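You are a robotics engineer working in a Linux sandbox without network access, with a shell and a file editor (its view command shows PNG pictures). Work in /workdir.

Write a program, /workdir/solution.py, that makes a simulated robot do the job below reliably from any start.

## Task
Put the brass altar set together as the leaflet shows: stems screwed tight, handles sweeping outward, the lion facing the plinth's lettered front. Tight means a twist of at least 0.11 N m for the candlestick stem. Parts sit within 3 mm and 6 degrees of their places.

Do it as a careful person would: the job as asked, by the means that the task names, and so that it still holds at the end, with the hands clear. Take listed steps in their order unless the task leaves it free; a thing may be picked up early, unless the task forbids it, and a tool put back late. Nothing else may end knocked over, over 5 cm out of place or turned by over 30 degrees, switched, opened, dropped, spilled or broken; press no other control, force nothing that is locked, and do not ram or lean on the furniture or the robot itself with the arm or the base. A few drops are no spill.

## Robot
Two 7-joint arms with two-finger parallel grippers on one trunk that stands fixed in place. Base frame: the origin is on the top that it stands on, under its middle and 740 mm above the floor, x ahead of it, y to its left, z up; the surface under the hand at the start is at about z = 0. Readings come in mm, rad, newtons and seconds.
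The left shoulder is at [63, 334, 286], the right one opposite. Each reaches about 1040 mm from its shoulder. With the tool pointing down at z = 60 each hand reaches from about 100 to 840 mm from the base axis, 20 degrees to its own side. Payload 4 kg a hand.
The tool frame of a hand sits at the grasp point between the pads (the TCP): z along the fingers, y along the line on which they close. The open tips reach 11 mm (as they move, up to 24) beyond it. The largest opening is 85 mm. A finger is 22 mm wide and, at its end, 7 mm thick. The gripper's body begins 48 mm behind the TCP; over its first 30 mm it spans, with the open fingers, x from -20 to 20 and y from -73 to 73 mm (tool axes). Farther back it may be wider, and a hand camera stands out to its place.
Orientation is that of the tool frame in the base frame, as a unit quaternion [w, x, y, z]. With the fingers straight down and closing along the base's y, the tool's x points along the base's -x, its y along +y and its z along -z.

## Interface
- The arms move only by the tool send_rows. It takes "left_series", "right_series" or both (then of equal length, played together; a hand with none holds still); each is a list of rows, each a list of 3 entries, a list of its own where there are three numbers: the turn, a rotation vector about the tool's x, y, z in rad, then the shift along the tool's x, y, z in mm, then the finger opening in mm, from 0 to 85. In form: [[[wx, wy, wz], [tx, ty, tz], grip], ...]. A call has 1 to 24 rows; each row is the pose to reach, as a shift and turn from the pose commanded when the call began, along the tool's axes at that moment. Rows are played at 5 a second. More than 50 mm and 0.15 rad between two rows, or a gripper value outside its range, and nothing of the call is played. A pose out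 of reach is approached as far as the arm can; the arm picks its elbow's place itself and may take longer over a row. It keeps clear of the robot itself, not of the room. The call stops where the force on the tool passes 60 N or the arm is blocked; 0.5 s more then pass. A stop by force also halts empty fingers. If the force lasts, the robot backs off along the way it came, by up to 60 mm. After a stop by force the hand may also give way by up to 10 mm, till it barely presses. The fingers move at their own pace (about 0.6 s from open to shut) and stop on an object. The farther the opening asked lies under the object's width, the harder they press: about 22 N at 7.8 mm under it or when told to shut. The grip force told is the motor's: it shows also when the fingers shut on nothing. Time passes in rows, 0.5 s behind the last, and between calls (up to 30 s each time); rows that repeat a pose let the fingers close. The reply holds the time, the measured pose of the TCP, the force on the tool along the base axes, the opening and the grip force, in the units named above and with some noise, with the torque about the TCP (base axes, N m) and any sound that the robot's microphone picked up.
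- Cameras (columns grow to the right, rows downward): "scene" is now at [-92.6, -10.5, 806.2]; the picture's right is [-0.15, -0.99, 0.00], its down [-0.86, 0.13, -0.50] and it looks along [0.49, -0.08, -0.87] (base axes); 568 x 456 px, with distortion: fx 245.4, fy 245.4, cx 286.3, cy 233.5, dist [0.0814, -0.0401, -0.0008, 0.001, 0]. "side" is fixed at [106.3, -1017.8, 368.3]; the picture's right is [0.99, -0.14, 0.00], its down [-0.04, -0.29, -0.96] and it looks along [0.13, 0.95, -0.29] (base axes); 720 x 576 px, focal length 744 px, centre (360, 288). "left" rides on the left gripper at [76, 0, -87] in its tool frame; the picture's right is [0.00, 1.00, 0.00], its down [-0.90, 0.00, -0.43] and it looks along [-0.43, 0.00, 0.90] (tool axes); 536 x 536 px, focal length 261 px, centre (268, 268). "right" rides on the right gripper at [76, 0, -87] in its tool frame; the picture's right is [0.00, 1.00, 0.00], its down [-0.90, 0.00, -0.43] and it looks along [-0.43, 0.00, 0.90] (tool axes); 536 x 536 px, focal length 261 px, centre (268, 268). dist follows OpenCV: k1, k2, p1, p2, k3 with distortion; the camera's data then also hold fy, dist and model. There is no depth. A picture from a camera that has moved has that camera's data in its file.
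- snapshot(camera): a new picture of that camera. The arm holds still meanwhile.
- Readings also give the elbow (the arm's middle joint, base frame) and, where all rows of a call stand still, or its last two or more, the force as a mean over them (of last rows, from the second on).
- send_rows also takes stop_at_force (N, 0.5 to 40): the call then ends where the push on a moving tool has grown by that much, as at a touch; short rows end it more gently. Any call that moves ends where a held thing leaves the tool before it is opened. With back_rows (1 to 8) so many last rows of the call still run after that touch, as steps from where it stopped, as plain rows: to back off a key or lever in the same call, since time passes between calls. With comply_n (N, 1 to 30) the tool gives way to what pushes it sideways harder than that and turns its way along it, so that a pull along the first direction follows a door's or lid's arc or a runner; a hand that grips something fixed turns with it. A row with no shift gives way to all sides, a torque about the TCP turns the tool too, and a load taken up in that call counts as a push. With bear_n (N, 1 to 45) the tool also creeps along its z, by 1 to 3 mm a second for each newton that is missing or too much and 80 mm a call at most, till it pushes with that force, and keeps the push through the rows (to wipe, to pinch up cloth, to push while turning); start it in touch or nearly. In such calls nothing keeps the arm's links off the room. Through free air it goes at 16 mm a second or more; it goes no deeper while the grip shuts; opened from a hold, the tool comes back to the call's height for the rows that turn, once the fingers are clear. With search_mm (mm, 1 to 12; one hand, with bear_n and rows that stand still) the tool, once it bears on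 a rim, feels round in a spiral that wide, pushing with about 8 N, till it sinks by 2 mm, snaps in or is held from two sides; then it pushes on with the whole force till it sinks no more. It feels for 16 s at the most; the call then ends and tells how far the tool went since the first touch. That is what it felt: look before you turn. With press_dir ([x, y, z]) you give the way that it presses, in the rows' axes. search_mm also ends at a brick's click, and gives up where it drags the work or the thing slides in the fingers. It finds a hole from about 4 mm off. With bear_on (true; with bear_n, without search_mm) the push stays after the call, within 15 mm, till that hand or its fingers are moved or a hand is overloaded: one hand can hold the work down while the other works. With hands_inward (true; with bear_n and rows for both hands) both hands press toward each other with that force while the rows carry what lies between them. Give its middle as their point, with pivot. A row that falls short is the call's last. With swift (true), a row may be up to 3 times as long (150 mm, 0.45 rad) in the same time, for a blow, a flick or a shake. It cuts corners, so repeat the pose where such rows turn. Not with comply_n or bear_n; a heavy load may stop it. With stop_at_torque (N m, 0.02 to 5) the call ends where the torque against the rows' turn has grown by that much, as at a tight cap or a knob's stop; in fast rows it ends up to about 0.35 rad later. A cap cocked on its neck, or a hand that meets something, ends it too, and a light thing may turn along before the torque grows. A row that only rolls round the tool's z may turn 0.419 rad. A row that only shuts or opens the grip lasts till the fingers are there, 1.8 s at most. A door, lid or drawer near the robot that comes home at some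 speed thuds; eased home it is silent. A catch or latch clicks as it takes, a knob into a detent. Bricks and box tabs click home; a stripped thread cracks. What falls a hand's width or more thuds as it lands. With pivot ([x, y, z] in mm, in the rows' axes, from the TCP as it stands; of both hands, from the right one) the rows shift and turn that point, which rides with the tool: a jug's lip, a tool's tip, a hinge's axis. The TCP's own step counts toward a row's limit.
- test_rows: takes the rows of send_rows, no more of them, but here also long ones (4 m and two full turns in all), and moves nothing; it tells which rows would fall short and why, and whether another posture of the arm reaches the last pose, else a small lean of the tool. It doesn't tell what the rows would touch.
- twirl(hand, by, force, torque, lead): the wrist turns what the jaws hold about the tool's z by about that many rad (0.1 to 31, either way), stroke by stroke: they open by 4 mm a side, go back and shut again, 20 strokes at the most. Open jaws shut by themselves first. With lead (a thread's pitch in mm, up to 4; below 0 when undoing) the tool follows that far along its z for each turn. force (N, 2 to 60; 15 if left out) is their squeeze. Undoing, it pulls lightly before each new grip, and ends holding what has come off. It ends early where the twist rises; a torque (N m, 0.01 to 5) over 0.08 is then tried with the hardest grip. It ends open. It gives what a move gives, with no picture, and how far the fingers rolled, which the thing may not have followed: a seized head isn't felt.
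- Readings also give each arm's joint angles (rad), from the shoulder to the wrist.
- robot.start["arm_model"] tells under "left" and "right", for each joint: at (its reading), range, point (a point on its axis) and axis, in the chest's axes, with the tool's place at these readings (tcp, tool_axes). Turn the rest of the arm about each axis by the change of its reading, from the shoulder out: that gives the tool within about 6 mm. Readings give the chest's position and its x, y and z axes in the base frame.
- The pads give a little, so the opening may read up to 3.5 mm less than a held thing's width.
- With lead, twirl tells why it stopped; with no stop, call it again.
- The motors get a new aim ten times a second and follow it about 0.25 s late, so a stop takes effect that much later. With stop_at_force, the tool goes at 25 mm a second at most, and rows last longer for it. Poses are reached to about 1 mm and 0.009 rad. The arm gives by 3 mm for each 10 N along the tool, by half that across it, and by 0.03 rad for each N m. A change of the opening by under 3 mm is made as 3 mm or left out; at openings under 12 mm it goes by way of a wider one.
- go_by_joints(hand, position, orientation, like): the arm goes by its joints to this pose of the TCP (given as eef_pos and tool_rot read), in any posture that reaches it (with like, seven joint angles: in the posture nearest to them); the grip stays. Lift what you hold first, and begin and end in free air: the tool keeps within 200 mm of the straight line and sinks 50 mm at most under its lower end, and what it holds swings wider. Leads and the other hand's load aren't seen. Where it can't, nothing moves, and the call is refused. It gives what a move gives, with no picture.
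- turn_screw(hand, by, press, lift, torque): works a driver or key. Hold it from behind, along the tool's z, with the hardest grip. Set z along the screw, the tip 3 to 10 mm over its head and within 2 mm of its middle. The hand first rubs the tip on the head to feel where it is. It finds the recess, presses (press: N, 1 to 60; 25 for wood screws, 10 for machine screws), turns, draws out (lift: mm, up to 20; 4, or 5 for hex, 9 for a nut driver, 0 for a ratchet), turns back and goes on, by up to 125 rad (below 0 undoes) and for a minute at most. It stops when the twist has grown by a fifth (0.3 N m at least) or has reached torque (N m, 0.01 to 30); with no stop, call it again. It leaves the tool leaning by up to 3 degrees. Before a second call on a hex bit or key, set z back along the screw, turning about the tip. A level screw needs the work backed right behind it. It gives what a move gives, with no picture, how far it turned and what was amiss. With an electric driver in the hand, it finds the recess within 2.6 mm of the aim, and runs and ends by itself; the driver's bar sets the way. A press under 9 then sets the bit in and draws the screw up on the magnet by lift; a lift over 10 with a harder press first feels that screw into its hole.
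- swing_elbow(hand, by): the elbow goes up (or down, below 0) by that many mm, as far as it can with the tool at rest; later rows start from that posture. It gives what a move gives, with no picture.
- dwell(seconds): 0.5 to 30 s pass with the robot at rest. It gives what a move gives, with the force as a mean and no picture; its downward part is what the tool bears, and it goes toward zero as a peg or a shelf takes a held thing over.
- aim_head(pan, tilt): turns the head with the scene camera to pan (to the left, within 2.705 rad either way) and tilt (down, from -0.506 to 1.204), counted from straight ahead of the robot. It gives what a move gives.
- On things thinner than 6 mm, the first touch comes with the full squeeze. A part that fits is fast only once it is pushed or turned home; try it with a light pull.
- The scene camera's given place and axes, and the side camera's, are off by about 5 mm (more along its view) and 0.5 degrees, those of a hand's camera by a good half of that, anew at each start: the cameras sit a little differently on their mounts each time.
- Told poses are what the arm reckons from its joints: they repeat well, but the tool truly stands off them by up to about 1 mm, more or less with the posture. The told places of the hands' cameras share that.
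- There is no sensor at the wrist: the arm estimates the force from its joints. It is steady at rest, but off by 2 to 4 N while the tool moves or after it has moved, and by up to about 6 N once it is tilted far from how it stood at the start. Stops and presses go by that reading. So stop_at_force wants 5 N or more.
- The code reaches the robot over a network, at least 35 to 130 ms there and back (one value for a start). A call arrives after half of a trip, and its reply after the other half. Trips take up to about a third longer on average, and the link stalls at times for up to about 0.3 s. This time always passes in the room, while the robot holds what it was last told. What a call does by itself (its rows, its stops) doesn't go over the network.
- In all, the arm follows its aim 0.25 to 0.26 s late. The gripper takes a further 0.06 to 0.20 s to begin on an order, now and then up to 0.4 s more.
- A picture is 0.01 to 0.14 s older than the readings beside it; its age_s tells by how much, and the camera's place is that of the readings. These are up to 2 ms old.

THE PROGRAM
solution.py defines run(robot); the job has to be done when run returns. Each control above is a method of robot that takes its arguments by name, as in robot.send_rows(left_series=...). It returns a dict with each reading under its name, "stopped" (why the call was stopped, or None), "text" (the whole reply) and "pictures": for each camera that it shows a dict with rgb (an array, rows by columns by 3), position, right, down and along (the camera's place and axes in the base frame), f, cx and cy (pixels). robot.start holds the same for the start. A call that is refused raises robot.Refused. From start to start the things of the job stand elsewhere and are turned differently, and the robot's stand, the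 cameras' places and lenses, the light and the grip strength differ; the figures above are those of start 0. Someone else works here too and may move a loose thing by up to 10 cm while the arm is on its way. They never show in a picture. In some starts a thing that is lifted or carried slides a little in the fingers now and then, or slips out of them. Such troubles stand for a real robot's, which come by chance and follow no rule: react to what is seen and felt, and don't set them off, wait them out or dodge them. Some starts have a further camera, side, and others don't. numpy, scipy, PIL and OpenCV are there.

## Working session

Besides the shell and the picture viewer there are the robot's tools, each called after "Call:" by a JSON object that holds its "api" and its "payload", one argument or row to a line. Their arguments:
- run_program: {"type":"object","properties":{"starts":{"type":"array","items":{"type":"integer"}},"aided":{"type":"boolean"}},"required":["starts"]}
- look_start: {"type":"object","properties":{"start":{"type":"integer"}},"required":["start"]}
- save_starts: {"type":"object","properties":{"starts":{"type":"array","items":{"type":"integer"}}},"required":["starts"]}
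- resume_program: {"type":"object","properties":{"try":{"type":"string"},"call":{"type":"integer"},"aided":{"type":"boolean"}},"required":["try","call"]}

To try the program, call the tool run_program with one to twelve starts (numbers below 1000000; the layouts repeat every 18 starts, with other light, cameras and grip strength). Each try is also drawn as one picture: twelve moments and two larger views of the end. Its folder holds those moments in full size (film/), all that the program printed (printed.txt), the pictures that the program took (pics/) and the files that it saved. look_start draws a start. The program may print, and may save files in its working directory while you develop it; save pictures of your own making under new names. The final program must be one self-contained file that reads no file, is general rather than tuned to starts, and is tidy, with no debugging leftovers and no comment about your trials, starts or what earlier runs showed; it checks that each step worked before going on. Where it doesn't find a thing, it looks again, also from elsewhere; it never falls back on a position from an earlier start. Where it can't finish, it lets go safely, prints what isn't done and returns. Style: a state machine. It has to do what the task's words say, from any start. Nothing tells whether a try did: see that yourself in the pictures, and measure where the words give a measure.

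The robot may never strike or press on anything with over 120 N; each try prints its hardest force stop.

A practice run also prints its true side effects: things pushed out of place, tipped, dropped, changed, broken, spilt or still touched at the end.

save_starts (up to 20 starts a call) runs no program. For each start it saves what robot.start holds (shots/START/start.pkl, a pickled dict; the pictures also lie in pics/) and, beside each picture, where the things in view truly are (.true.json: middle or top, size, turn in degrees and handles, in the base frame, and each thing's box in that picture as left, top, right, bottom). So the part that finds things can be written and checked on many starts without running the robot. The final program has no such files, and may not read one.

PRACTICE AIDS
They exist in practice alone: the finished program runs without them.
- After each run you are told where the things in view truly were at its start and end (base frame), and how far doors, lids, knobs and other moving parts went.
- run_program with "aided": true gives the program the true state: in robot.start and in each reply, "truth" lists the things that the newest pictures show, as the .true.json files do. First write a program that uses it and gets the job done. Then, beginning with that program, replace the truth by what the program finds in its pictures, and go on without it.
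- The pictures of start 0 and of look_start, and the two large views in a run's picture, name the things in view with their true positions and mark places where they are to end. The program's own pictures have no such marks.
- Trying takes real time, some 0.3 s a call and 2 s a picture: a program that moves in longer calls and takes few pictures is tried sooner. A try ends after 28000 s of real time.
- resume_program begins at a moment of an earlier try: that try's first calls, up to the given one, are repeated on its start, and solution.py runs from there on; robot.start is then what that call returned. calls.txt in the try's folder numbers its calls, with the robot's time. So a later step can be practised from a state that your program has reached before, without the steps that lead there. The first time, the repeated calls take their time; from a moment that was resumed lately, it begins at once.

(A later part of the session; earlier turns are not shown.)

```bash
cd /workdir && cat src/e_motion.py src/f_plan.py
```

```text
# ---------------------------------------------------------------- obstacles and arms

FLIGHT_HEIGHT = 335.0
POLE = np.array([-5.0, 0.0])


class Setback(Exception):
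    """A step didn't go as it should; the part is looked for and taken again."""


def column(x, y, radius, bottom, top):
    a, z = np.meshgrid(np.arange(0, 2 * np.pi, 16 / radius), np.arange(bottom, top, 16))
    return np.c_[x + radius * np.cos(a.ravel()), y + radius * np.sin(a.ravel()), z.ravel()]


class Gripper:
    """The hand at one opening, with what it holds, for measuring gaps to clouds of points."""

    def __init__(self, opening, load=None):
        boxes = hand_boxes(opening)
        if load is not None:
            boxes.append((load.local @ pose(load.shape.middle), (load.shape.high - load.shape.low) / 2))
        self.frames = np.array([T for T, _ in boxes])
        self.halves = np.array([half for _, half in boxes])
        signs = np.array(list(itertools.product((-1, 1), repeat=3)))
        self.corners = np.vstack([place(T, signs * half) for T, half in boxes])
        self.low, self.high = self.corners.min(0), self.corners.max(0)

    def gap(self, tool, cloud, limit=40.0):
        """The smallest gap to the points, up to limit."""
        local = place(inverse(tool), cloud)
        local = local[((local > self.low - limit) & (local < self.high + limit)).all(1)]
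        if not len(local):
            return limit
        inside = (local[None] - self.frames[:, None, :3, 3]) @ self.frames[:, :3, :3]
        return min(limit, norm(np.maximum(np.abs(inside) - self.halves[:, None], 0)).min())

    def lowest(self, tool, skip=0):
        """The height of the lowest corner, leaving out so many of the first boxes."""
        return (self.corners[8 * skip:] @ tool[2, :3]).min() + tool[2, 3]


class Arm:
    """One arm: its readings, its reach, and the calls that move it. It is the base of the thing that it holds."""

    bases = ()

    def __init__(self, robot, name):
        self.robot, self.name = robot, name
        model, chest = robot.start["arm_model"][name], np.array(robot.start["chest position"])
        joints = np.array(model["point"])
        self.shoulder = chest + [*joints[0, :2], joints[1, 2]]
        self.upper, self.fore, self.wrist = norm(np.diff([*joints[[1, 3, 5]], model["tcp"]], axis=0))
        self.signs = np.resize([np.sign(np.dot(model["axis"][6], model["tool_axes"][2])), 1], 7)
        self.side = np.sign(self.shoulder[1])
        self.read(robot.start)
        self.aim, self.opening = self.T, 85.0
        self.mount, self.offsets, self.parked = np.eye(4), [], False

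    def read(self, reply):
        def value(key):
            return np.array(reply[f"{self.name}_{key}"], float)

        self.T = pose(value("eef_pos"), Rotation.from_quat(np.roll(value("tool_rot"), -1)).as_matrix())
        self.joints, self.elbow, self.force, self.torque = map(value, ("joint angles", "elbow", "force", "torque"))
        self.width, self.squeeze = float(value("gripper_width")), float(value("grip_force"))
        self.stopped = reply["stopped"]
        self.short = any("out of reach" in key for key in reply)

    def look(self):
        """A picture from the hand's camera. Its pose also gives the tool's more finely than the readings do."""
        picture = self.robot.snapshot(camera=self.name)["pictures"][self.name]
        self.offsets.append(picture["position"] - (self.T @ CAMERA)[:3, 3])
        picture = dict(picture, position=picture["position"] - np.median(self.offsets, axis=0))
        self.T = camera_pose(picture) @ inverse(CAMERA)
        return View(picture, self.mount, hand_screens(self.T, self.width))

    def rows(self, poses, opening):
        rows, turn = [], np.zeros(3)
        for step in inverse(self.aim) @ np.array(poses):
            short = turn_of(step)
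            turn = min(short, short - 2 * np.pi * unit(short), key=lambda vector: norm(vector - turn))
            rows.append([turn.tolist(), step[:3, 3].tolist(), float(opening)])
        return {f"{self.name}_series": rows}

    def play(self, poses, opening=None, **options):
        """Send one call of rows; tells whether it ran to its end."""
        self.opening = self.opening if opening is None else opening
        self.parked = False
        reply = self.robot.send_rows(**self.rows(poses, self.opening), **options)
        self.read(reply)
        yielded = "now the measured one" in reply["text"] or self.short or self.stopped
        self.aim = self.T if yielded or distance(self.T, poses[-1]) > 6 else poses[-1]
        return not (self.stopped or self.short)

    def follow(self, path, step=32.0, turn=0.13, **options):
        """Go through poses in even rows; tells whether the last was reached without a stop."""
        poses = subdivide([self.aim, *path], step, turn)
        return all(self.play(poses[i:i + 22], **options) for i in range(0, len(poses), 22))

    def move(self, path, **options):
        if not self.follow(path, **options):
            raise Setback(f"the {self.name} hand was stopped: {self.stopped or 'out of reach'}")

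    def rise(self):
        if self.aim[2, 3] < FLIGHT_HEIGHT - 1:
            self.follow([raised(self.aim, FLIGHT_HEIGHT)])

    def set_fingers(self, opening):
        self.play([self.aim] * 5, float(np.clip(opening, 0, 85)))

    def twirl(self, by, torque, lead):
        """Turn what the fingers hold along a thread; gives how far they rolled."""
        reply = self.robot.twirl(hand=self.name, by=by, force=20, torque=torque, lead=lead)
        self.read(reply)
        self.aim, self.opening = self.T, self.width
        return reply["fingers rolled"]

    def can_follow(self, path):
        """Ask the controller whether it would get through these poses."""
        poses = [path[i] for i in np.unique(np.linspace(0, len(path) - 1, 24).round().astype(int))]
        try:
            return "fall short" not in self.robot.test_rows(**self.rows(poses, self.opening))["text"]
        except self.robot.Refused:
            return False

    def posture(self, position, way):
        """With the elbow up: the first six joint angles, the wrist's span, and the tool's axes with the last at 0."""
        wrist = position - self.wrist * way
        span = norm(wrist - self.shoulder)
        out = (wrist - self.shoulder) / span
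        bearing = np.arctan2(out[1], out[0])
        corners = np.arccos(np.clip([(self.upper ** 2 + span ** 2 - self.fore ** 2) / (2 * self.upper * span),
                                     (span ** 2 - self.upper ** 2 - self.fore ** 2) / (2 * self.upper * self.fore)], -1, 1))
        lift, elbow = np.arccos(out[2]) - corners[0], corners[1]
        forearm = about_z(bearing) @ about_y(lift + elbow)
        x, y, z = way @ forearm
        twist, bend = np.arctan2(y, x), np.arccos(np.clip(z, -1, 1))
        axes = forearm @ about_z(twist) @ about_y(bend) * [-1, -1, 1]
        return np.array([-bearing, lift, 0, elbow, twist, bend]), span, axes

    def before(self, y, roll):
        """A pose high up before the robot, as near to y as is easy, with the tool down and the wrist at a roll."""
        position = np.array([340, self.side * np.clip(self.side * y, -150, 600), FLIGHT_HEIGHT])
        return pose(position, self.posture(position, -UP)[2]) @ spin(z=roll)

    def angles(self, tool):
        """The joint angles of that posture, as a left arm counts them, and the wrist's span from the shoulder."""
        angles, span, axes = self.posture(tool[:3, 3], tool[:3, 2])
        return np.append(angles, yaw_of(axes.T @ tool[:3, :3])), span

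    def strain(self, tool):
        """A cost for nearing the arm's limits, or the head's pole with its links; infinite beyond them."""
        (*_, twist, bend, roll), span = self.angles(tool)
        wrist, pole = (tool[:3, 3] - self.wrist * tool[:3, 2] - self.shoulder)[:2], POLE - self.shoulder[:2]
        room = norm(pole - wrist * np.clip(pole @ wrist / (wrist @ wrist), 0, 1))
        if not (250 < span < self.upper + self.fore - 6 and bend < 1.98 and abs(twist) < 2.4 and abs(roll) < 2.9 and room > 85):
            return np.inf
        excess = np.array([(285 - span) / 40, (span - 680) / 50, (0.4 - bend) / 0.3, (bend - 1.8) / 0.2,
                           (abs(roll) - 2.3) / 0.5, (125 - room) / 25])
        return (np.maximum(excess, 0) ** 2).sum() + 0.02 * roll ** 2 + 0.3 * (span / 700) ** 2

    def arc(self, start, end, bow=0.0):
        """Poses from start to end that lead the wrist round the shoulder and keep its roll within range."""
        def polar(T):
            x, y, _ = T[:3, 3] - self.wrist * T[:3, 2] - self.shoulder
            return np.array([np.hypot(x, y), np.arctan2(y, x), T[2, 3], self.angles(T)[0][6]])

        a, b = polar(start), polar(end)
        tilt = swing(start[:3, 2], end[:3, 2])
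        count = int(max(distance(start, end) / 35, abs(b[3] - a[3]) / 0.2, abs(b[1] - a[1]) / 0.12, norm(tilt) / 0.12)) + 1
        poses = []
        for t in np.arange(1, count) / count:
            radius, bearing, height, roll = a + t * (b - a) - [bow * np.sin(np.pi * t), 0, 0, 0]
            way = Rotation.from_rotvec(t * tilt).apply(start[:3, 2])
            position = self.shoulder + [radius * np.cos(bearing), radius * np.sin(bearing), 0] + self.wrist * way
            position[2] = height
            poses.append(pose(position, self.posture(position, way)[2]) @ spin(z=roll))
        return poses + [end]

    def fly(self, goal):
        """Go by the joints to a pose high above the table, ending with the elbow up; tells whether it got there."""
        self.rise()
        quaternion = np.roll(Rotation.from_matrix(goal[:3, :3]).as_quat(), 1)
        self.read(self.robot.go_by_joints(hand=self.name, position=goal[:3, 3].tolist(), orientation=quaternion.tolist(),
                                          like=(self.signs * self.angles(goal)[0]).tolist()))
        arrived = distance(self.T, goal) < 6 and not self.stopped
        self.aim, self.parked = goal if arrived else self.T, False
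        return arrived


def subdivide(path, step, turn):
    """The poses of a path after its first, with more put in so that no step is too long."""
    poses = []
    for A, B in zip(path, path[1:]):
        rotation = turn_of(inverse(A) @ B)
        count = int(max(distance(A, B) / step, norm(rotation) / turn)) + 1
        poses += [pose(A[:3, 3] + t * (B - A)[:3, 3], (A @ pose(turn=t * rotation))[:3, :3])
                  for t in np.arange(1, count + 1) / count]
    return poses


def raised(T, height, way=UP):
    """A pose brought up to a height along a direction."""
    return pose(way * max(0.0, height - T[2, 3]) / max(way[2], 0.5)) @ T


def routes(arm, start, end, gripper, cloud, margins):
    """Free paths from start to end: up, round the shoulder and down, else by way of a high pose before the robot.

    Those that keep the first of the margins come first, and of them the lowest.
    """
    def gap(T):
        return min(gripper.gap(T, cloud), gripper.lowest(T))

    def free(path, wanted):
        return all(np.isfinite(arm.strain(T)) for T in path) and all(gap(T) >= wanted(T) for T in path)

    @functools.cache
    def top(index, height):
        T = (start, end)[index]
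        least = min(8.0, gap(T) - 0.5)
        tops = (raised(T, height, way) for way in (unit(UP - T[:3, 2]), UP, -T[:3, 2]))
        return next((top for top in tops if free(subdivide([T, top], 20, 1), lambda _: least)), None)

    def bridges(pairs, margin):
        for A, B in pairs:
            if A is not None and B is not None:
                ends = [(T, gap(T) - 0.5) for T in (A, B)]
                for bow in (0, 90, -90)[:1 if distance(A, B) < 120 else 3]:
                    over = arm.arc(A, B, bow)
                    if free(over, lambda T: min(margin, *(least + 0.2 * distance(T, stop) for stop, least in ends))):
                        yield [A, *over]

    floor = min(start[2, 3], end[2, 3])
    heights = (floor, *np.arange(floor // 50 * 50 + 50, 420, 50))
    rolls = [arm.angles(T)[0][6] for T in (start, end)]
    hubs = [arm.before((start[1, 3] + end[1, 3]) / 2, roll) for roll in (np.mean(rolls), *rolls)]
    for margin in margins:
        for path in bridges(((top(0, height), top(1, height)) for height in heights), margin):
            yield [*path, end]
        for hub in hubs:
            first = next(bridges(((top(0, height), hub) for height in heights), margin), None)
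            second = next(bridges(((hub, top(1, height)) for height in heights), margin), None)
            if first and second:
                yield [*first, *second[1:], end]


def viewpoints(arm, spot, reach, cloud):
    """Three poses, if there are such, from which the hand's camera sees a spot from sides as different as can be."""
    def spread(choice):
        sights = unit(np.array([(T @ CAMERA)[:3, 3] for T in choice]) - spot)
        return norm(sights - np.roll(sights, 1, 0)).prod()

    hand = Gripper(arm.width)
    for back in reach + np.array([0, 50, 100]):
        poses = [pose(spot, (0, 0, bearing)) @ TOOL_DOWN @ spin(y=-pitch) @ shift(z=-back)
                 for bearing in np.arange(12) * np.pi / 6 for pitch in (0, 0.45)]
        poses = [T for T in poses if arm.strain(T) < 1.2 and hand.gap(T, cloud) > 22]
        if len(poses) >= 6:
            return sorted(max(itertools.combinations(poses, 3), key=spread), key=lambda T: arm.angles(T)[0][6])
    return []

# ---------------------------------------------------------------- seats, grasps and the choice among them

SPARE = 14.0                # how much wider than a part the fingers open
STAND_OFFS = (90, 35, 0)    # how far back from a grasp the hand looks at the part
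HOVERS = (40, 15)           # how far over a seat's entry the hand looks at it
RETREAT = 40                # how far it draws back from a part that it has let go
TURNS = [spin(z=angle) for angle in np.arange(24) * np.pi / 12]
ALL_ROUND, ACROSS = np.arange(12) * np.pi / 6, (-np.pi / 2, np.pi / 2)

# Where a part can be held: the point between the pads, the width there, how far the tips may pass that point, the
# bearings of the hand about the part's z (at 0 the fingers close along its y), its largest pitch, and a cost.
HOLDS = {
    "urn": [((0, 0, 100.5), 52, 17, ALL_ROUND, 1.6, 0)],
    "handle": [((2, 0, 34), 12, 27, (0, np.pi), 1.6, 0), ((-1.5, 0, 21), 15.7, 6, ACROSS, 1.6, 2)],
    "lid": [((0, -1.5, 52), 18.7, 24, ACROSS, 1.6, 0), ((0, 0, 7.6), 53, 8, ALL_ROUND, 1.6, 2)],
    "stem": [((0, 0, 75), 21.8, 11, (0,), 0, 0), ((0, 0, 37), 27, 9, (0,), 2.7, 0)],
    "pan": [((0, 0, 8.5), 54, 6.5, (0,), 1.3, 0), ((0, 0, 6), 54, 6, (0,), 3.2, 1)],
    "socket": [((0, 0, 25), 26.8, 12, (0,), 3.2, 0)],
}

# The tilts (degrees) at which a part is set down for a better grasp, best first; from a slight one it rights itself.
STAGES = {"urn": (0, 90), "handle": (72,), "lid": (0, 25), "stem": (0,), "pan": (0, 65), "socket": (0, 86)}


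class Seat:
    """A place for a part: at an offset from the thing in another seat, or on the table if there is none.

    The part enters it from above, depth mm before it is home. If it is free, the part may face any way.
    """

    def __init__(self, kind, under=None, offset=np.eye(4), depth=0.0, free=False, cost=0.0):
        self.kind, self.under, self.offset, self.depth, self.cost = kind, under, offset, depth, cost
        self.turns = TURNS if free else TURNS[:1]
        self.threaded = kind == "stem" and under is not None
        self.part, self.tried, self.tight = None, False, False

    @property
    def T(self):
        return self.offset if self.under is None else self.under.part.T @ self.offset

    def holds(self, part):
        """Whether a part sits in it, within what the task allows."""
        off = inverse(self.T) @ part.T
        angle = lean_of(off) if self.kind in ROUND else norm(turn_of(off))
        return norm(part.middle - place(self.T, part.shape.middle)) < 2.5 and angle < 0.09


def altar_seats(plinth):
    """The seats of the parts, in the leaflet's order."""
    urn = Seat("urn", plinth, shift(z=PLINTH_TOP - PIN_LENGTH), PIN_LENGTH)
    handles = [Seat("handle", urn, spin(z=turn) @ shift(LUG_X, 0, LUG_TOP), TENON_LENGTH) for turn in (0, np.pi)]
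    lid = Seat("lid", urn, shift(z=URN_TOP - PLUG_LENGTH), PLUG_LENGTH)
    stems = [Seat("stem", plinth, shift(x, 0, FOOT_TOP), STUD_LENGTH, True) for x in (-FOOT_X, FOOT_X)]
    pans = [Seat("pan", stem, shift(z=STEM_SHOULDER), PEG_LENGTH, True) for stem in stems]
    sockets = [Seat("socket", pan, shift(z=PAN_FLOOR), PEG_LENGTH - PAN_FLOOR, True) for pan in pans]
    return [urn, *handles, lid, *stems, *pans, *sockets]


class Grasp:
    """A pose of the tool in a part's frame, the point of the part between the pads, and its width there."""

    def __init__(self, T, point, width, cost):
        self.T, self.point, self.width, self.cost = T, point, width, cost
        self.shut, self.open = gripper(width), gripper(width + SPARE)
        self.coaxial = T[2, 2] < -0.999 and norm(T[:2, 3]) < 0.1


@functools.cache
def gripper(opening):
    return Gripper(opening)


@functools.cache
def grasps(kind):
    """The grasps of a part in which only the pads touch it. Deep ones cost least, those with a pad's corner most."""
    cloud, found = SHAPES[kind].cloud, []
    for point, width, depth, bearings, most, cost in HOLDS[kind]:
        pitches = np.arange(-(most // 0.26), most // 0.26 + 1) * 0.26
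        bites = [(depth, 0, 0), (0.6 * depth, 0, 0.3), (3, 0, 0.8), (5, -6.5, 1.2), (5, 6.5, 1.2), (3, -7.5, 2), (3, 7.5, 2)]
        for bearing, pitch, (past, aside, surcharge) in itertools.product(bearings, pitches, bites):
            T = pose(point, (0, 0, bearing)) @ TOOL_DOWN @ spin(y=pitch) @ shift(aside, 0, past - tip_reach(width))
            if gripper(width + 1.5).gap(T, cloud, 1) > 0.2 and gripper(width + SPARE).gap(T, cloud, 4) > 3:
                found.append(Grasp(T, point, width, cost + surcharge))
    return found


def cheapest(options, surcharge):
    """The cost and the result of the cheapest option. Each is a pair of a cost and an item; surcharge gives the
    rest of an item's cost and its result, and is only asked for items that can still win."""
    best = (np.inf, None)
    for cost, item in sorted(options, key=lambda option: option[0]):
        if cost >= best[0]:
            break
        more, result = surcharge(item)
        if cost + more < best[0]:
            best = (cost + more, result)
    return best


def effort(arm, tool):
    lean = np.pi - lean_of(tool)
    return np.inf if lean > 1.15 else arm.strain(tool) + 1.5 * lean ** 2


def tightness(arm, grasp, tool, cloud, stand_off, swivel=False):
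    """A cost for how near the hand comes to things, open on its own line and shut on the vertical."""
    checks = [(grasp.open, tool @ shift(z=-share * stand_off)) for share in (0, 0.25, 0.55, 1)]
    checks += [(grasp.shut, lifted(tool, height)) for height in (0, 25, 55)]
    if grasp.shut.lowest(tool) < 1.2 or not all(np.isfinite(arm.strain(T)) for _, T in checks):
        return np.inf
    if swivel:
        checks += [(grasp.open, tool @ turn) for turn in TURNS[::2]]
    gap = 14.0
    for hand, T in checks:
        gap = hand.gap(T, cloud, gap)
        if gap < 2:
            return np.inf
    return ((14 - gap) / 8) ** 2 + (max(0.0, 20 - grasp.open.lowest(tool, 2)) / 15) ** 2 * 0.2


def landings(arm, grasp, grip, seats):
    """The options, with their costs, for bringing a part to one of the seats; grip is the tool's pose on the part."""
    places = [(seat, turn) for seat in seats if grasp.coaxial or not seat.threaded for turn in seat.turns]
    return [(seat.cost + effort(arm, seat.T @ turn @ grip), (seat, turn)) for seat, turn in places]


def best_landing(arm, grasp, grip, options, cloud):
    """The cost of the best of these options, and its seat with the part's turn in it."""
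    def surcharge(landing):
        seat, turn = landing
        return tightness(arm, grasp, seat.T @ turn @ grip, cloud, RETREAT, seat.threaded), landing

    return cheapest(options, surcharge)


class Job:
    """One move of a part: the arm, the grasp, the tool's pose on the part, and the seats that it may go to."""

    def __init__(self, arm, part, grasp, grip, seats):
        self.arm, self.part, self.grasp, self.grip, self.seats = arm, part, grasp, grip, seats
        self.seat, self.turn, self.tries, self.given_up = None, None, 0, False
        self.key = (arm.name, part.kind, *np.round(self.pick[:3, 1:3] * 2).ravel())

    @property
    def pick(self):
        return self.part.T @ self.grip

    @property
    def held(self):
        return self.part.base is self.arm

    @property
    def height(self):
        """How far the part is above its place in the seat."""
        return self.part.T[2, 3] - self.seat.T[2, 3]

    def over(self, height):
        """The tool's pose with the held part so high over its seat's entry."""
        return lifted(self.seat.T @ self.turn @ inverse(self.part.local), self.seat.depth + height)

    def choose_seat(self, cloud):
        """Take the best seat for the way that the part now sits in the fingers; tells whether there is one."""
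        grip = inverse(self.part.local)
        landing = best_landing(self.arm, self.grasp, grip, landings(self.arm, self.grasp, grip, self.seats), cloud)[1]
        self.seat, self.turn = landing or (None, None)
        return landing is not None


def best_job(arms, part, seats, cloud_for, setbacks):
    """The cost of the best way to take a part to one of the seats, and that job. Ways that went wrong cost more."""
    def surcharge(option):
        floor, arm, grasp, picks, lands = option
        pick, job = cheapest(picks, lambda job: (tightness(arm, grasp, job.pick, clouds[arm], STAND_OFFS[0]), job))
        land = best_landing(arm, grasp, grasp.T, lands, clouds[arm])[0] if job else np.inf
        return pick + land - floor, job

    options, clouds = [], {arm: cloud_for(arm, part) for arm in arms}
    for arm, grasp in itertools.product(arms, grasps(part.kind)):
        grips = [turn @ grasp.T for turn in (TURNS if part.kind in ROUND else TURNS[:1])]
        jobs = [Job(arm, part, grasp, grip, seats) for grip in grips if abs((part.T @ grip)[2, 1]) < 0.3]
        picks = [(effort(arm, job.pick) + 5 * job.pick[2, 1] ** 2 + 1.5 * setbacks[job.key], job) for job in jobs]
        floor = min((cost for cost, _ in picks), default=np.inf)
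        if np.isfinite(floor):
            lands = landings(arm, grasp, grasp.T, seats)
            floor += min((cost for cost, _ in lands), default=np.inf)
            options.append((floor + grasp.cost, (floor, arm, grasp, picks, lands)))
    return cheapest(options, surcharge)


def stages(part):
    """The poses in which a part may be set down on the table, best first; if it lies tipped over, also as it is."""
    x, y, _ = -part.T[2, :3]
    tilt, bearing = np.degrees([lean_of(part.T), np.arctan2(y, x)])
    return rests(part.kind, (*STAGES[part.kind], tilt), (bearing,)) if tilt > 20 else rests(part.kind, STAGES[part.kind])


def table_seats(part, rest, arms, cloud, count=8):
    """Places on the table for a part in such a pose, where there is room to take it up again from over its top."""
    tilt = lean_of(rest)
    around, upright, seats = cKDTree(cloud), tilt < 0.01, []
    for x, y, turn in itertools.product(range(180, 421, 30), range(-450, 451, 30), TURNS[:1] if upright else TURNS[::2]):
        T = shift(x, y) @ turn @ rest
        middle, way = place(T, part.shape.middle), -(turn @ spin(y=min(tilt / 2, 0.95)))[:3, 2]
        room = around.query([middle, middle - 110 * way, middle - 220 * way])[0] - [part.shape.radius, 50, 50]
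        if room.min() > 10:
            ease = min(effort(arm, pose(middle, arm.posture(middle, way)[2])) for arm in arms)
            cost = 2 * ease + norm(part.middle[:2] - (x, y)) / 500 + (max(0.0, 60 - room.min()) / 40) ** 2
            seats.append(Seat(part.kind, offset=T, free=upright, cost=cost))
    chosen = []
    for seat in sorted(seats, key=lambda seat: seat.cost):
        if len(chosen) < count and np.isfinite(seat.cost) and all(distance(seat.T, other.T) > 70 for other in chosen):
            chosen.append(seat)
    return chosen
```

```bash
cd /workdir && cat src/g_assembly.py
```

```text
# ---------------------------------------------------------------- the state machine

SWEEPS = [((320, 520), (330, 310), (310, 100)), ((230, 580), (390, 430), (390, 190), (270, 30))]
NUDGES = (0, 0, 1.3, -1.3, 2.6, -2.6)
TWIST, THREAD_PITCH, THREAD_LENGTH = 0.17, 1.0, 4.0
MOST_STATES, MOST_SETBACKS, MOST_SURVEYS, MOST_INSPECTIONS = 500, 20, 8, 3


def upright(x, y, z, yaw):
    return pose((x, y, z), (0, 0, yaw)) @ TOOL_DOWN


class Assembly:
    """Each state is a method that does one step, checks it, and gives the next state."""

    def __init__(self, robot):
        self.robot = robot
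        self.arms = [Arm(robot, name) for name in HANDS]
        self.plinth = Seat("plinth")
        self.seats = altar_seats(self.plinth)
        self.leaflets, self.loose, self.stand = [], [], None
        self.views, self.spot, self.job, self.calibrated = [], None, None, False
        self.surveys, self.inspections, self.setbacks = 0, 0, collections.Counter()

    def run(self):
        state = self.begin
        for _ in range(MOST_STATES):
            try:
                state = state()
            except (Setback, self.robot.Refused) as trouble:
                print(f"{state.__name__}: {trouble}")
                self.setbacks[self.job and self.job.key] += 1
                state = self.recover
            if state is None:
                break
        self.finish()

    # ------------------------------------------------------------ what is known

    @property
    def things(self):
        seated = [seat.part for seat in (self.plinth, *self.seats)]
        return [thing for thing in (*seated, self.stand, *self.loose, *self.leaflets) if thing]

    @property
    def open_seats(self):
        return [seat for seat in self.seats if seat.part is None]

    @property
    def missing(self):
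        """The kinds of the parts that are neither in their seats nor known to lie anywhere."""
        wanted = collections.Counter(seat.kind for seat in self.open_seats)
        return list((wanted - collections.Counter(part.kind for part in self.loose)).elements())

    def cloud(self, arm, without=None):
        """Points on all that an arm's hand has to keep off: the things, the head's pole, and both arms' columns."""
        clouds = [place(thing.T, thing.shape.cloud) for thing in besides(self.things, without)]
        for other in self.arms:
            clouds += [column(*other.shoulder[:2], 48, 0, 190),
                       column(*other.shoulder[:2], 62, 190, 345 if other is arm else 750)]
        return np.vstack([*clouds, column(*POLE, 60, 0, 800)])

    def locate(self, thing, views):
        """Fit a thing to the pictures, beginning with what it stands on; tells how well they bear it out."""
        root = [thing, *thing.bases][-1]
        if root.level:
            root.T = lifted(root.T, -root.bottom)
        if root in self.loose:
            return evidence(thing, views, self.things)
        for seat in self.seats:
            if seat.part:
                seat.part.T = seat.T
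        share = fit(root, views, ON_TABLE, COARSE, self.things)
        return share if thing is root else fit(thing, views, IN_PLACE, FINE, self.things)

    def judge(self, seat, views):
        """Note a part that the pictures show in an open seat: as done if it is home, else as loose."""
        self.loose = [part for part in self.loose if part.kind != seat.kind or distance(part.T, seat.T) > 20]
        part = detect_seated(seat, views, self.things)
        if part and seat.holds(part) and seat.tight == seat.threaded:
            seat.part = Thing(seat.kind, seat.T, seat.under.part)
        elif part:
            print(f"the {seat.kind} is in its seat, but not home")
            self.loose.append(part)
        return part is not None

    def measure_load(self):
        """See how the part sits in the fingers; gives the picture, with the part screened off."""
        job, view = self.job, self.job.arm.look()
        share = detect_load(job.part, job.grasp.point, view, self.things)
        if job.arm.width < 3 or (share < 0.25 and not job.given_up):
            raise Setback(f"the {job.part.kind} has slipped")
        view.screens.append(Thing(job.part.kind, job.part.T))
        return view

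    # ------------------------------------------------------------ getting about

    def fly(self, arm, goal):
        """Go high over everything to a goal; a hand that is down among the things first finds its way out."""
        if arm.aim[2, 3] < 240:
            with contextlib.suppress(Setback):
                self.travel(arm, arm.before(arm.aim[1, 3], arm.angles(arm.aim)[0][6]))
        arm.fly(goal)

    def park(self, arm):
        if not arm.parked:
            self.fly(arm, upright(130, 700 * arm.side, 400, np.pi + 1.2 * arm.side))
            arm.parked = True

    def make_ready(self, arm, goal):
        """Clear the other arm away, and bring this one high up on the way to a goal, with its elbow up."""
        self.park(*besides(self.arms, arm))
        self.fly(arm, arm.before(goal[1, 3], arm.angles(goal)[0][6]))

    def travel(self, arm, goal, load=None):
        ways = routes(arm, arm.aim, goal, Gripper(arm.width, load), self.cloud(arm), (35, 22, 12) if load else (20, 12))
        for path in itertools.islice(ways, 8):
            if arm.can_follow(path):
                return arm.move(path)
        raise Setback("no free way")

    def look_around(self, spot, reach):
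        """Pictures of a spot from several sides, by the arm that is at work if it can get there."""
        for arm in sorted(self.arms, key=lambda arm: arm.parked):
            goals, views = viewpoints(arm, spot, reach, self.cloud(arm)), []
            if goals and arm.parked:
                self.make_ready(arm, goals[0])
            for goal in goals:
                self.travel(arm, goal)
                views.append(arm.look())
            if views:
                return views
        raise Setback("no place to look from")

    # ------------------------------------------------------------ states: finding things

    def begin(self):
        for arm in self.arms:
            arm.rise()
        return self.survey

    def survey(self):
        """Look over the whole table with both hands, from other places each time, and find the plinth."""
        self.job, self.views = None, []
        self.surveys += 1
        if self.surveys > MOST_SURVEYS:
            return None
        for arm, other in (self.arms, self.arms[::-1]):
            self.park(other)
            for x, y in SWEEPS[(self.surveys - 1) % len(SWEEPS)]:
                self.fly(arm, upright(x, arm.side * y, FLIGHT_HEIGHT, np.pi) @ spin(y=0.2))
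                self.views.append(arm.look())
        T = detect_plinth(self.views, [seat.part for seat in self.seats if seat.part])
        if T is None:
            return self.survey
        self.plinth.part = self.plinth.part or Thing("plinth", T)
        self.plinth.part.T = T
        return self.identify if self.calibrated else self.calibrate

    def calibrate(self):
        """Find how the cameras sit on their mounts from views of the plinth, and where the leaflets stand."""
        plinth = self.plinth.part
        for arm in self.arms:
            self.park(arm)
        self.robot.aim_head(pan=0.0, tilt=1.0)
        overview = View(self.robot.snapshot(camera="scene")["pictures"]["scene"])
        fit(Thing("plinth", plinth.T), [overview], FIXED, COARSE, mount=overview.mount)
        self.leaflets = detect_leaflets(overview)
        for arm in self.arms:
            position, cloud = np.array([min(plinth.T[0, 3], 340), plinth.T[1, 3], 170]), self.cloud(arm)
            middle = pose(position, arm.posture(position, -UP)[2])
            goals = [goal for goal in (middle @ spin(z=roll) for roll in (-2.4, -0.8, 0.8, 2.4))
                     if np.isfinite(arm.strain(goal)) and gripper(85.0).gap(goal, cloud) > 15]
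            self.make_ready(arm, goals[0] if goals else middle)
            for goal in goals:
                self.travel(arm, goal)
                self.views.append(arm.look())
            fit(Thing("plinth", plinth.T), [view for view in self.views if view.mount is arm.mount],
                (*ON_TABLE[:5], 1e-4), COARSE + FINE, mount=arm.mount)
        fit(plinth, self.views, ON_TABLE, COARSE)
        self.calibrated = True
        return self.identify

    def examine(self):
        """Take a close look round the spot where a part was put down or lost."""
        self.job = None
        self.views = self.look_around(self.spot, 150)
        plinth = self.plinth.part
        if norm((self.spot - plinth.middle)[:2]) < 200 and self.locate(plinth, self.views) < 0.35:
            return self.survey
        return self.identify

    def identify(self):
        """Bring what is known of the loose parts up to date with the latest pictures."""
        views, untouched = self.views, not any(seat.tried for seat in self.seats) and not self.setbacks
        for seat in self.open_seats:
            if seat.tried and seat.under.part:
                self.judge(seat, views)
        gone = [thing for thing in (self.stand, *self.loose)
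                if thing and thing.base is None and contrast(thing, views, self.things) < 0.3]
        self.loose = [part for part in self.loose if part not in gone and part.base is None]
        if self.stand in gone:
            self.stand = None
        wanted = self.missing * untouched + ["rack", "stand"] * (self.stand is None)
        for thing in detect(views, wanted, self.things, LAID_OUT):
            if thing.kind in self.missing:
                self.loose.append(thing)
            elif self.stand is None:
                self.stand = Thing("stand", thing.T)
        if self.stand:
            self.loose += detect_handles(self.stand, views, self.things, 0.55)[:self.missing.count("handle")]
        self.loose += detect(views, self.missing, self.things, ANYHOW)
        return self.choose

    # ------------------------------------------------------------ states: taking a part

    def choose(self):
        """Plan the next move: a part to its seat if the hand can get there, else to a handier pose on the table."""
        self.job = None
        if not self.open_seats:
            return self.inspect
        if self.setbacks.total() > MOST_SETBACKS:
            return None
        kind = self.open_seats[0].kind
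        seats = [seat for seat in self.open_seats if seat.kind == kind]
        parts = [part for part in self.loose if part.kind == kind]
        if not parts:
            print(f"no {kind} found; looking again")
            return self.survey
        pairs = [(part, seat) for part in parts for seat in seats if kind == "handle" or lean_of(part.T) < 0.3]
        begun = [(part, seat) for part, seat in pairs if distance(part.T, seat.T) < 20]
        self.job = self.direct_job(begun or pairs) or self.staging_job(parts)
        if self.job is None:
            raise Setback(f"no way to take the {kind}")
        return self.approach

    def direct_job(self, pairs):
        """The best job for one of these pairs of a part and a seat, counting what the other part will then cost."""
        def with_sequel(job):
            start, job.part.T = job.part.T, job.seats[0].T
            costs = [self.plan(part, [seat])[0] for part, seat in pairs if part is not job.part and seat not in job.seats]
            job.part.T = start
            return min(*costs, 10.0) if costs else 0.0, job

        return cheapest([self.plan(part, [seat]) for part, seat in pairs], with_sequel)[1]

    def staging_job(self, parts):
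        """The job that puts one of the parts on the table in the best pose that the hand can give it."""
        ranked = [(rank, part, rest) for part in parts for rank, rest in enumerate(stages(part))]
        for _, part, rest in sorted(ranked, key=lambda entry: entry[0]):
            job = self.plan(part, table_seats(part, rest, self.arms, self.cloud(self.arms[0], part)))[1]
            if job:
                return job
        return None

    def plan(self, part, seats):
        return best_job(self.arms, part, seats, self.cloud, self.setbacks)

    def approach(self):
        """Close in on the part, looking at it on the way; it may have been moved meanwhile."""
        job, arm, part = self.job, self.job.arm, self.job.part
        planned, views = job.pick, []
        self.make_ready(arm, planned)
        arm.set_fingers(job.grasp.width + SPARE)
        for back in STAND_OFFS:
            if views:
                arm.move([job.pick @ shift(z=-back)], step=5, stop_at_force=8)
            else:
                self.travel(arm, job.pick @ shift(z=-back))
            views.append(arm.look())
            if part.base is None and len(views) == 1:
                settle(part, views, self.things, 0.06)
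            if self.locate(part, views) < 0.4:
                raise Setback(f"the {part.kind} is not where it was")
            if distance(job.pick, planned) > 10 or norm(turn_of(inverse(planned) @ job.pick)) > 0.3:
                arm.move([arm.aim @ shift(z=back - STAND_OFFS[0])])
                return self.choose
        arm.move([job.pick], step=2, stop_at_force=8)
        return self.grasp

    def grasp(self):
        """Shut the fingers on the part and lift it."""
        job, arm, part = self.job, self.job.arm, self.job.part
        job.seat, job.turn = job.seats[0], np.eye(4)
        if job.seat.threaded and distance(part.T, job.seat.T) < STUD_LENGTH - 1.5:
            return self.screw
        arm.set_fingers(0)
        if not -4.5 < arm.width - job.grasp.width < 2.5:
            raise Setback(f"the fingers shut at {arm.width:.1f} mm on the {part.kind}")
        self.loose.remove(part)
        part.put(part.T, arm)
        part.local = shift(y=-(part.local @ job.grip)[1, 3]) @ part.local
        arm.move([lifted(arm.aim, 25)], step=5, stop_at_force=25)
        self.measure_load()
        if not job.choose_seat(self.cloud(arm)):
            raise Setback(f"the {part.kind} can't be set down as it is held")
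        return self.carry

    # ------------------------------------------------------------ states: putting it in

    def carry(self):
        """Bring the part over its seat."""
        job = self.job
        job.seat.tried = True
        self.travel(job.arm, job.over(HOVERS[0]), job.part)
        return self.align if job.seat.under else self.set_down

    def align(self):
        """Look at the part and its seat together, from two heights."""
        job, arm, views = self.job, self.job.arm, []
        for height in HOVERS:
            arm.follow([job.over(height)], step=5, stop_at_force=8)
            views.append(self.measure_load())
            if self.locate(job.seat.under.part, views) < 0.3:
                raise Setback(f"the {job.seat.under.kind} is not where it was")
        return self.insert

    def lower(self, slack, nudges):
        """Lower the part till it bears on something; tells whether it is then within slack of its place.

        While it isn't, this is tried again with each nudge along the camera's line of sight, where pictures tell least.
        """
        job, arm = self.job, self.job.arm
        for nudge in nudges:
            aside = pose(nudge * unit(np.cross(arm.aim[:3, 1], UP)))
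            arm.follow([raised(arm.aim, job.over(3)[2, 3]), aside @ job.over(3)], step=4, stop_at_force=8)
            arm.follow([aside @ job.over(-job.seat.depth - 4)], step=1.5, stop_at_force=6)
            if job.height > slack:
                self.measure_load()
            if job.height < slack:
                return True
        return False

    def insert(self):
        """Lower the part till it is home; if it keeps standing on the rim, feel for the hole."""
        job, arm = self.job, self.job.arm
        job.tries += 1
        slack = 2.3 + THREAD_LENGTH * job.seat.threaded
        if not self.lower(slack, NUDGES) and job.tries > 1:
            self.lower(slack, NUDGES[:1])
            arm.play([arm.aim] * 2, bear_n=10, search_mm=4, press_dir=(-arm.aim[2, :3]).tolist())
            self.measure_load()
        if -3 < job.height < slack:
            return self.screw if job.seat.threaded else self.release
        arm.move([lifted(arm.aim, job.seat.depth + 10)], step=5, stop_at_force=25)
        if job.tries < 3:
            return self.align
        raise Setback(f"the {job.part.kind} doesn't go in")

    def screw(self):
        """Turn the stem down till it is tight. On its stud it stands by itself, so a poor hold can be mended."""
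        job, arm, part, seat = self.job, self.job.arm, self.job.part, self.job.seat
        if job.held and (distance(job.pick, arm.T) > 1.5 or np.pi - lean_of(arm.T) > 0.02):
            part.put(lifted(seat.T @ job.turn, THREAD_LENGTH))
            arm.set_fingers(job.grasp.width + SPARE)
            arm.move([job.pick], step=4, stop_at_force=8)
        part.put(part.T)
        if seat.tight:
            arm.twirl(-6, 2 * TWIST, -THREAD_PITCH)
        for _ in range(5):
            arm.twirl(25, TWIST, THREAD_PITCH)
            seat.tight = "rose to the torque" in (arm.stopped or "")
            if seat.tight:
                return self.release
        raise Setback("the stem doesn't get tight")

    def set_down(self):
        """Lower the part till it bears on the table."""
        job, arm = self.job, self.job.arm
        self.measure_load()
        self.lower(3, (0, 0))
        if not arm.stopped:
            arm.follow([lifted(arm.aim, -30)], step=1.5, stop_at_force=6)
        return self.release

    def release(self):
        """Let go and draw back."""
        job, arm, part = self.job, self.job.arm, self.job.part
        part.put(part.T)
        arm.set_fingers(max(arm.width + 6, job.grasp.width + SPARE))
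        if abs(arm.squeeze) > 5:
            raise Setback(f"the fingers don't open from the {part.kind}")
        arm.move([arm.aim @ shift(z=-RETREAT)], step=8)
        self.spot = part.middle
        return self.check if job.seat.under else self.examine

    def check(self):
        """See from two sides whether the part sits where it was put."""
        job, arm, seat = self.job, self.job.arm, self.job.seat
        self.loose = [*besides(self.loose, job.part), Thing(seat.kind, seat.T)]
        views, cloud = [arm.look()], self.cloud(arm)
        aside = [lifted(arm.aim, 40) @ spin(z=roll) for roll in (1.4, -1.4)]
        self.travel(arm, min(aside, key=lambda T: arm.strain(T) - job.grasp.open.gap(T, cloud, 25)))
        views.append(arm.look())
        self.locate(seat.under.part, views)
        if not self.judge(seat, views):
            raise Setback(f"the {seat.kind} is not where it was put")
        if seat.part is None:
            self.setbacks[job.key] += 1
        return self.choose

    # ------------------------------------------------------------ states: trouble and the end

    def recover(self):
        """Put down what is still held; else get the hand clear, and look where the part has got to."""
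        job = self.job
        if job is None:
            return self.survey
        arm, part = job.arm, job.part
        if job.held:
            arm.set_fingers(0)
            if arm.width > 3:
                return self.let_go if job.given_up else self.put_back
            part.put(lifted(part.T, -part.bottom))
        self.loose = besides(self.loose, part)
        self.spot = part.middle
        arm.set_fingers(max(arm.width, job.grasp.width + SPARE))
        arm.follow([lifted(arm.aim @ shift(z=-RETREAT), 10)], step=8)
        return self.examine

    def put_back(self):
        """Find a place on the table for a part that can't go to its seat now."""
        job, arm = self.job, self.job.arm
        job.given_up = True
        arm.follow([lifted(arm.aim, 20)], step=5, stop_at_force=25)
        self.measure_load()
        cloud = self.cloud(arm)
        for rest in stages(job.part):
            job.seats = table_seats(job.part, rest, self.arms, cloud)
            if job.choose_seat(cloud):
                return self.carry
        return self.let_go

    def let_go(self):
        """Lower the part straight down till it bears on something, and open the fingers there."""
        job, arm = self.job, self.job.arm
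        job.seat = Seat(job.part.kind)
        arm.follow([lifted(arm.aim, -job.part.bottom - 10)], step=3, stop_at_force=6)
        return self.release

    def inspect(self):
        """Look the whole set over once more; a part that is not home any more is done again."""
        self.inspections += 1
        if self.inspections > MOST_INSPECTIONS:
            return None
        plinth = self.plinth.part
        views = self.look_around(plinth.middle + 70 * UP, 170)
        self.locate(plinth, views)
        for seat in self.seats:
            part = detect_seated(seat, views, besides(self.things, seat.part))
            if part is None or not seat.holds(part):
                print(f"the {seat.kind} seems to be out of place")
                self.spot = seat.part.middle
                for other in [other for other in self.seats if seat.part in (other.part, *other.part.bases)]:
                    other.part = None
                return self.examine
        return None

    def finish(self):
        """Take the hands clear, and say what is not done."""
        try:
            if self.job and self.job.held:
                self.let_go()()
            for arm in self.arms:
                self.park(arm)
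        except (Setback, self.robot.Refused) as trouble:
            print(f"the hands could not be taken clear: {trouble}")
        left = [seat.kind for seat in self.open_seats]
        print(f"not in place: {', '.join(left)}" if left else "the altar set is together")


def run(robot):
    Assembly(robot).run()
```

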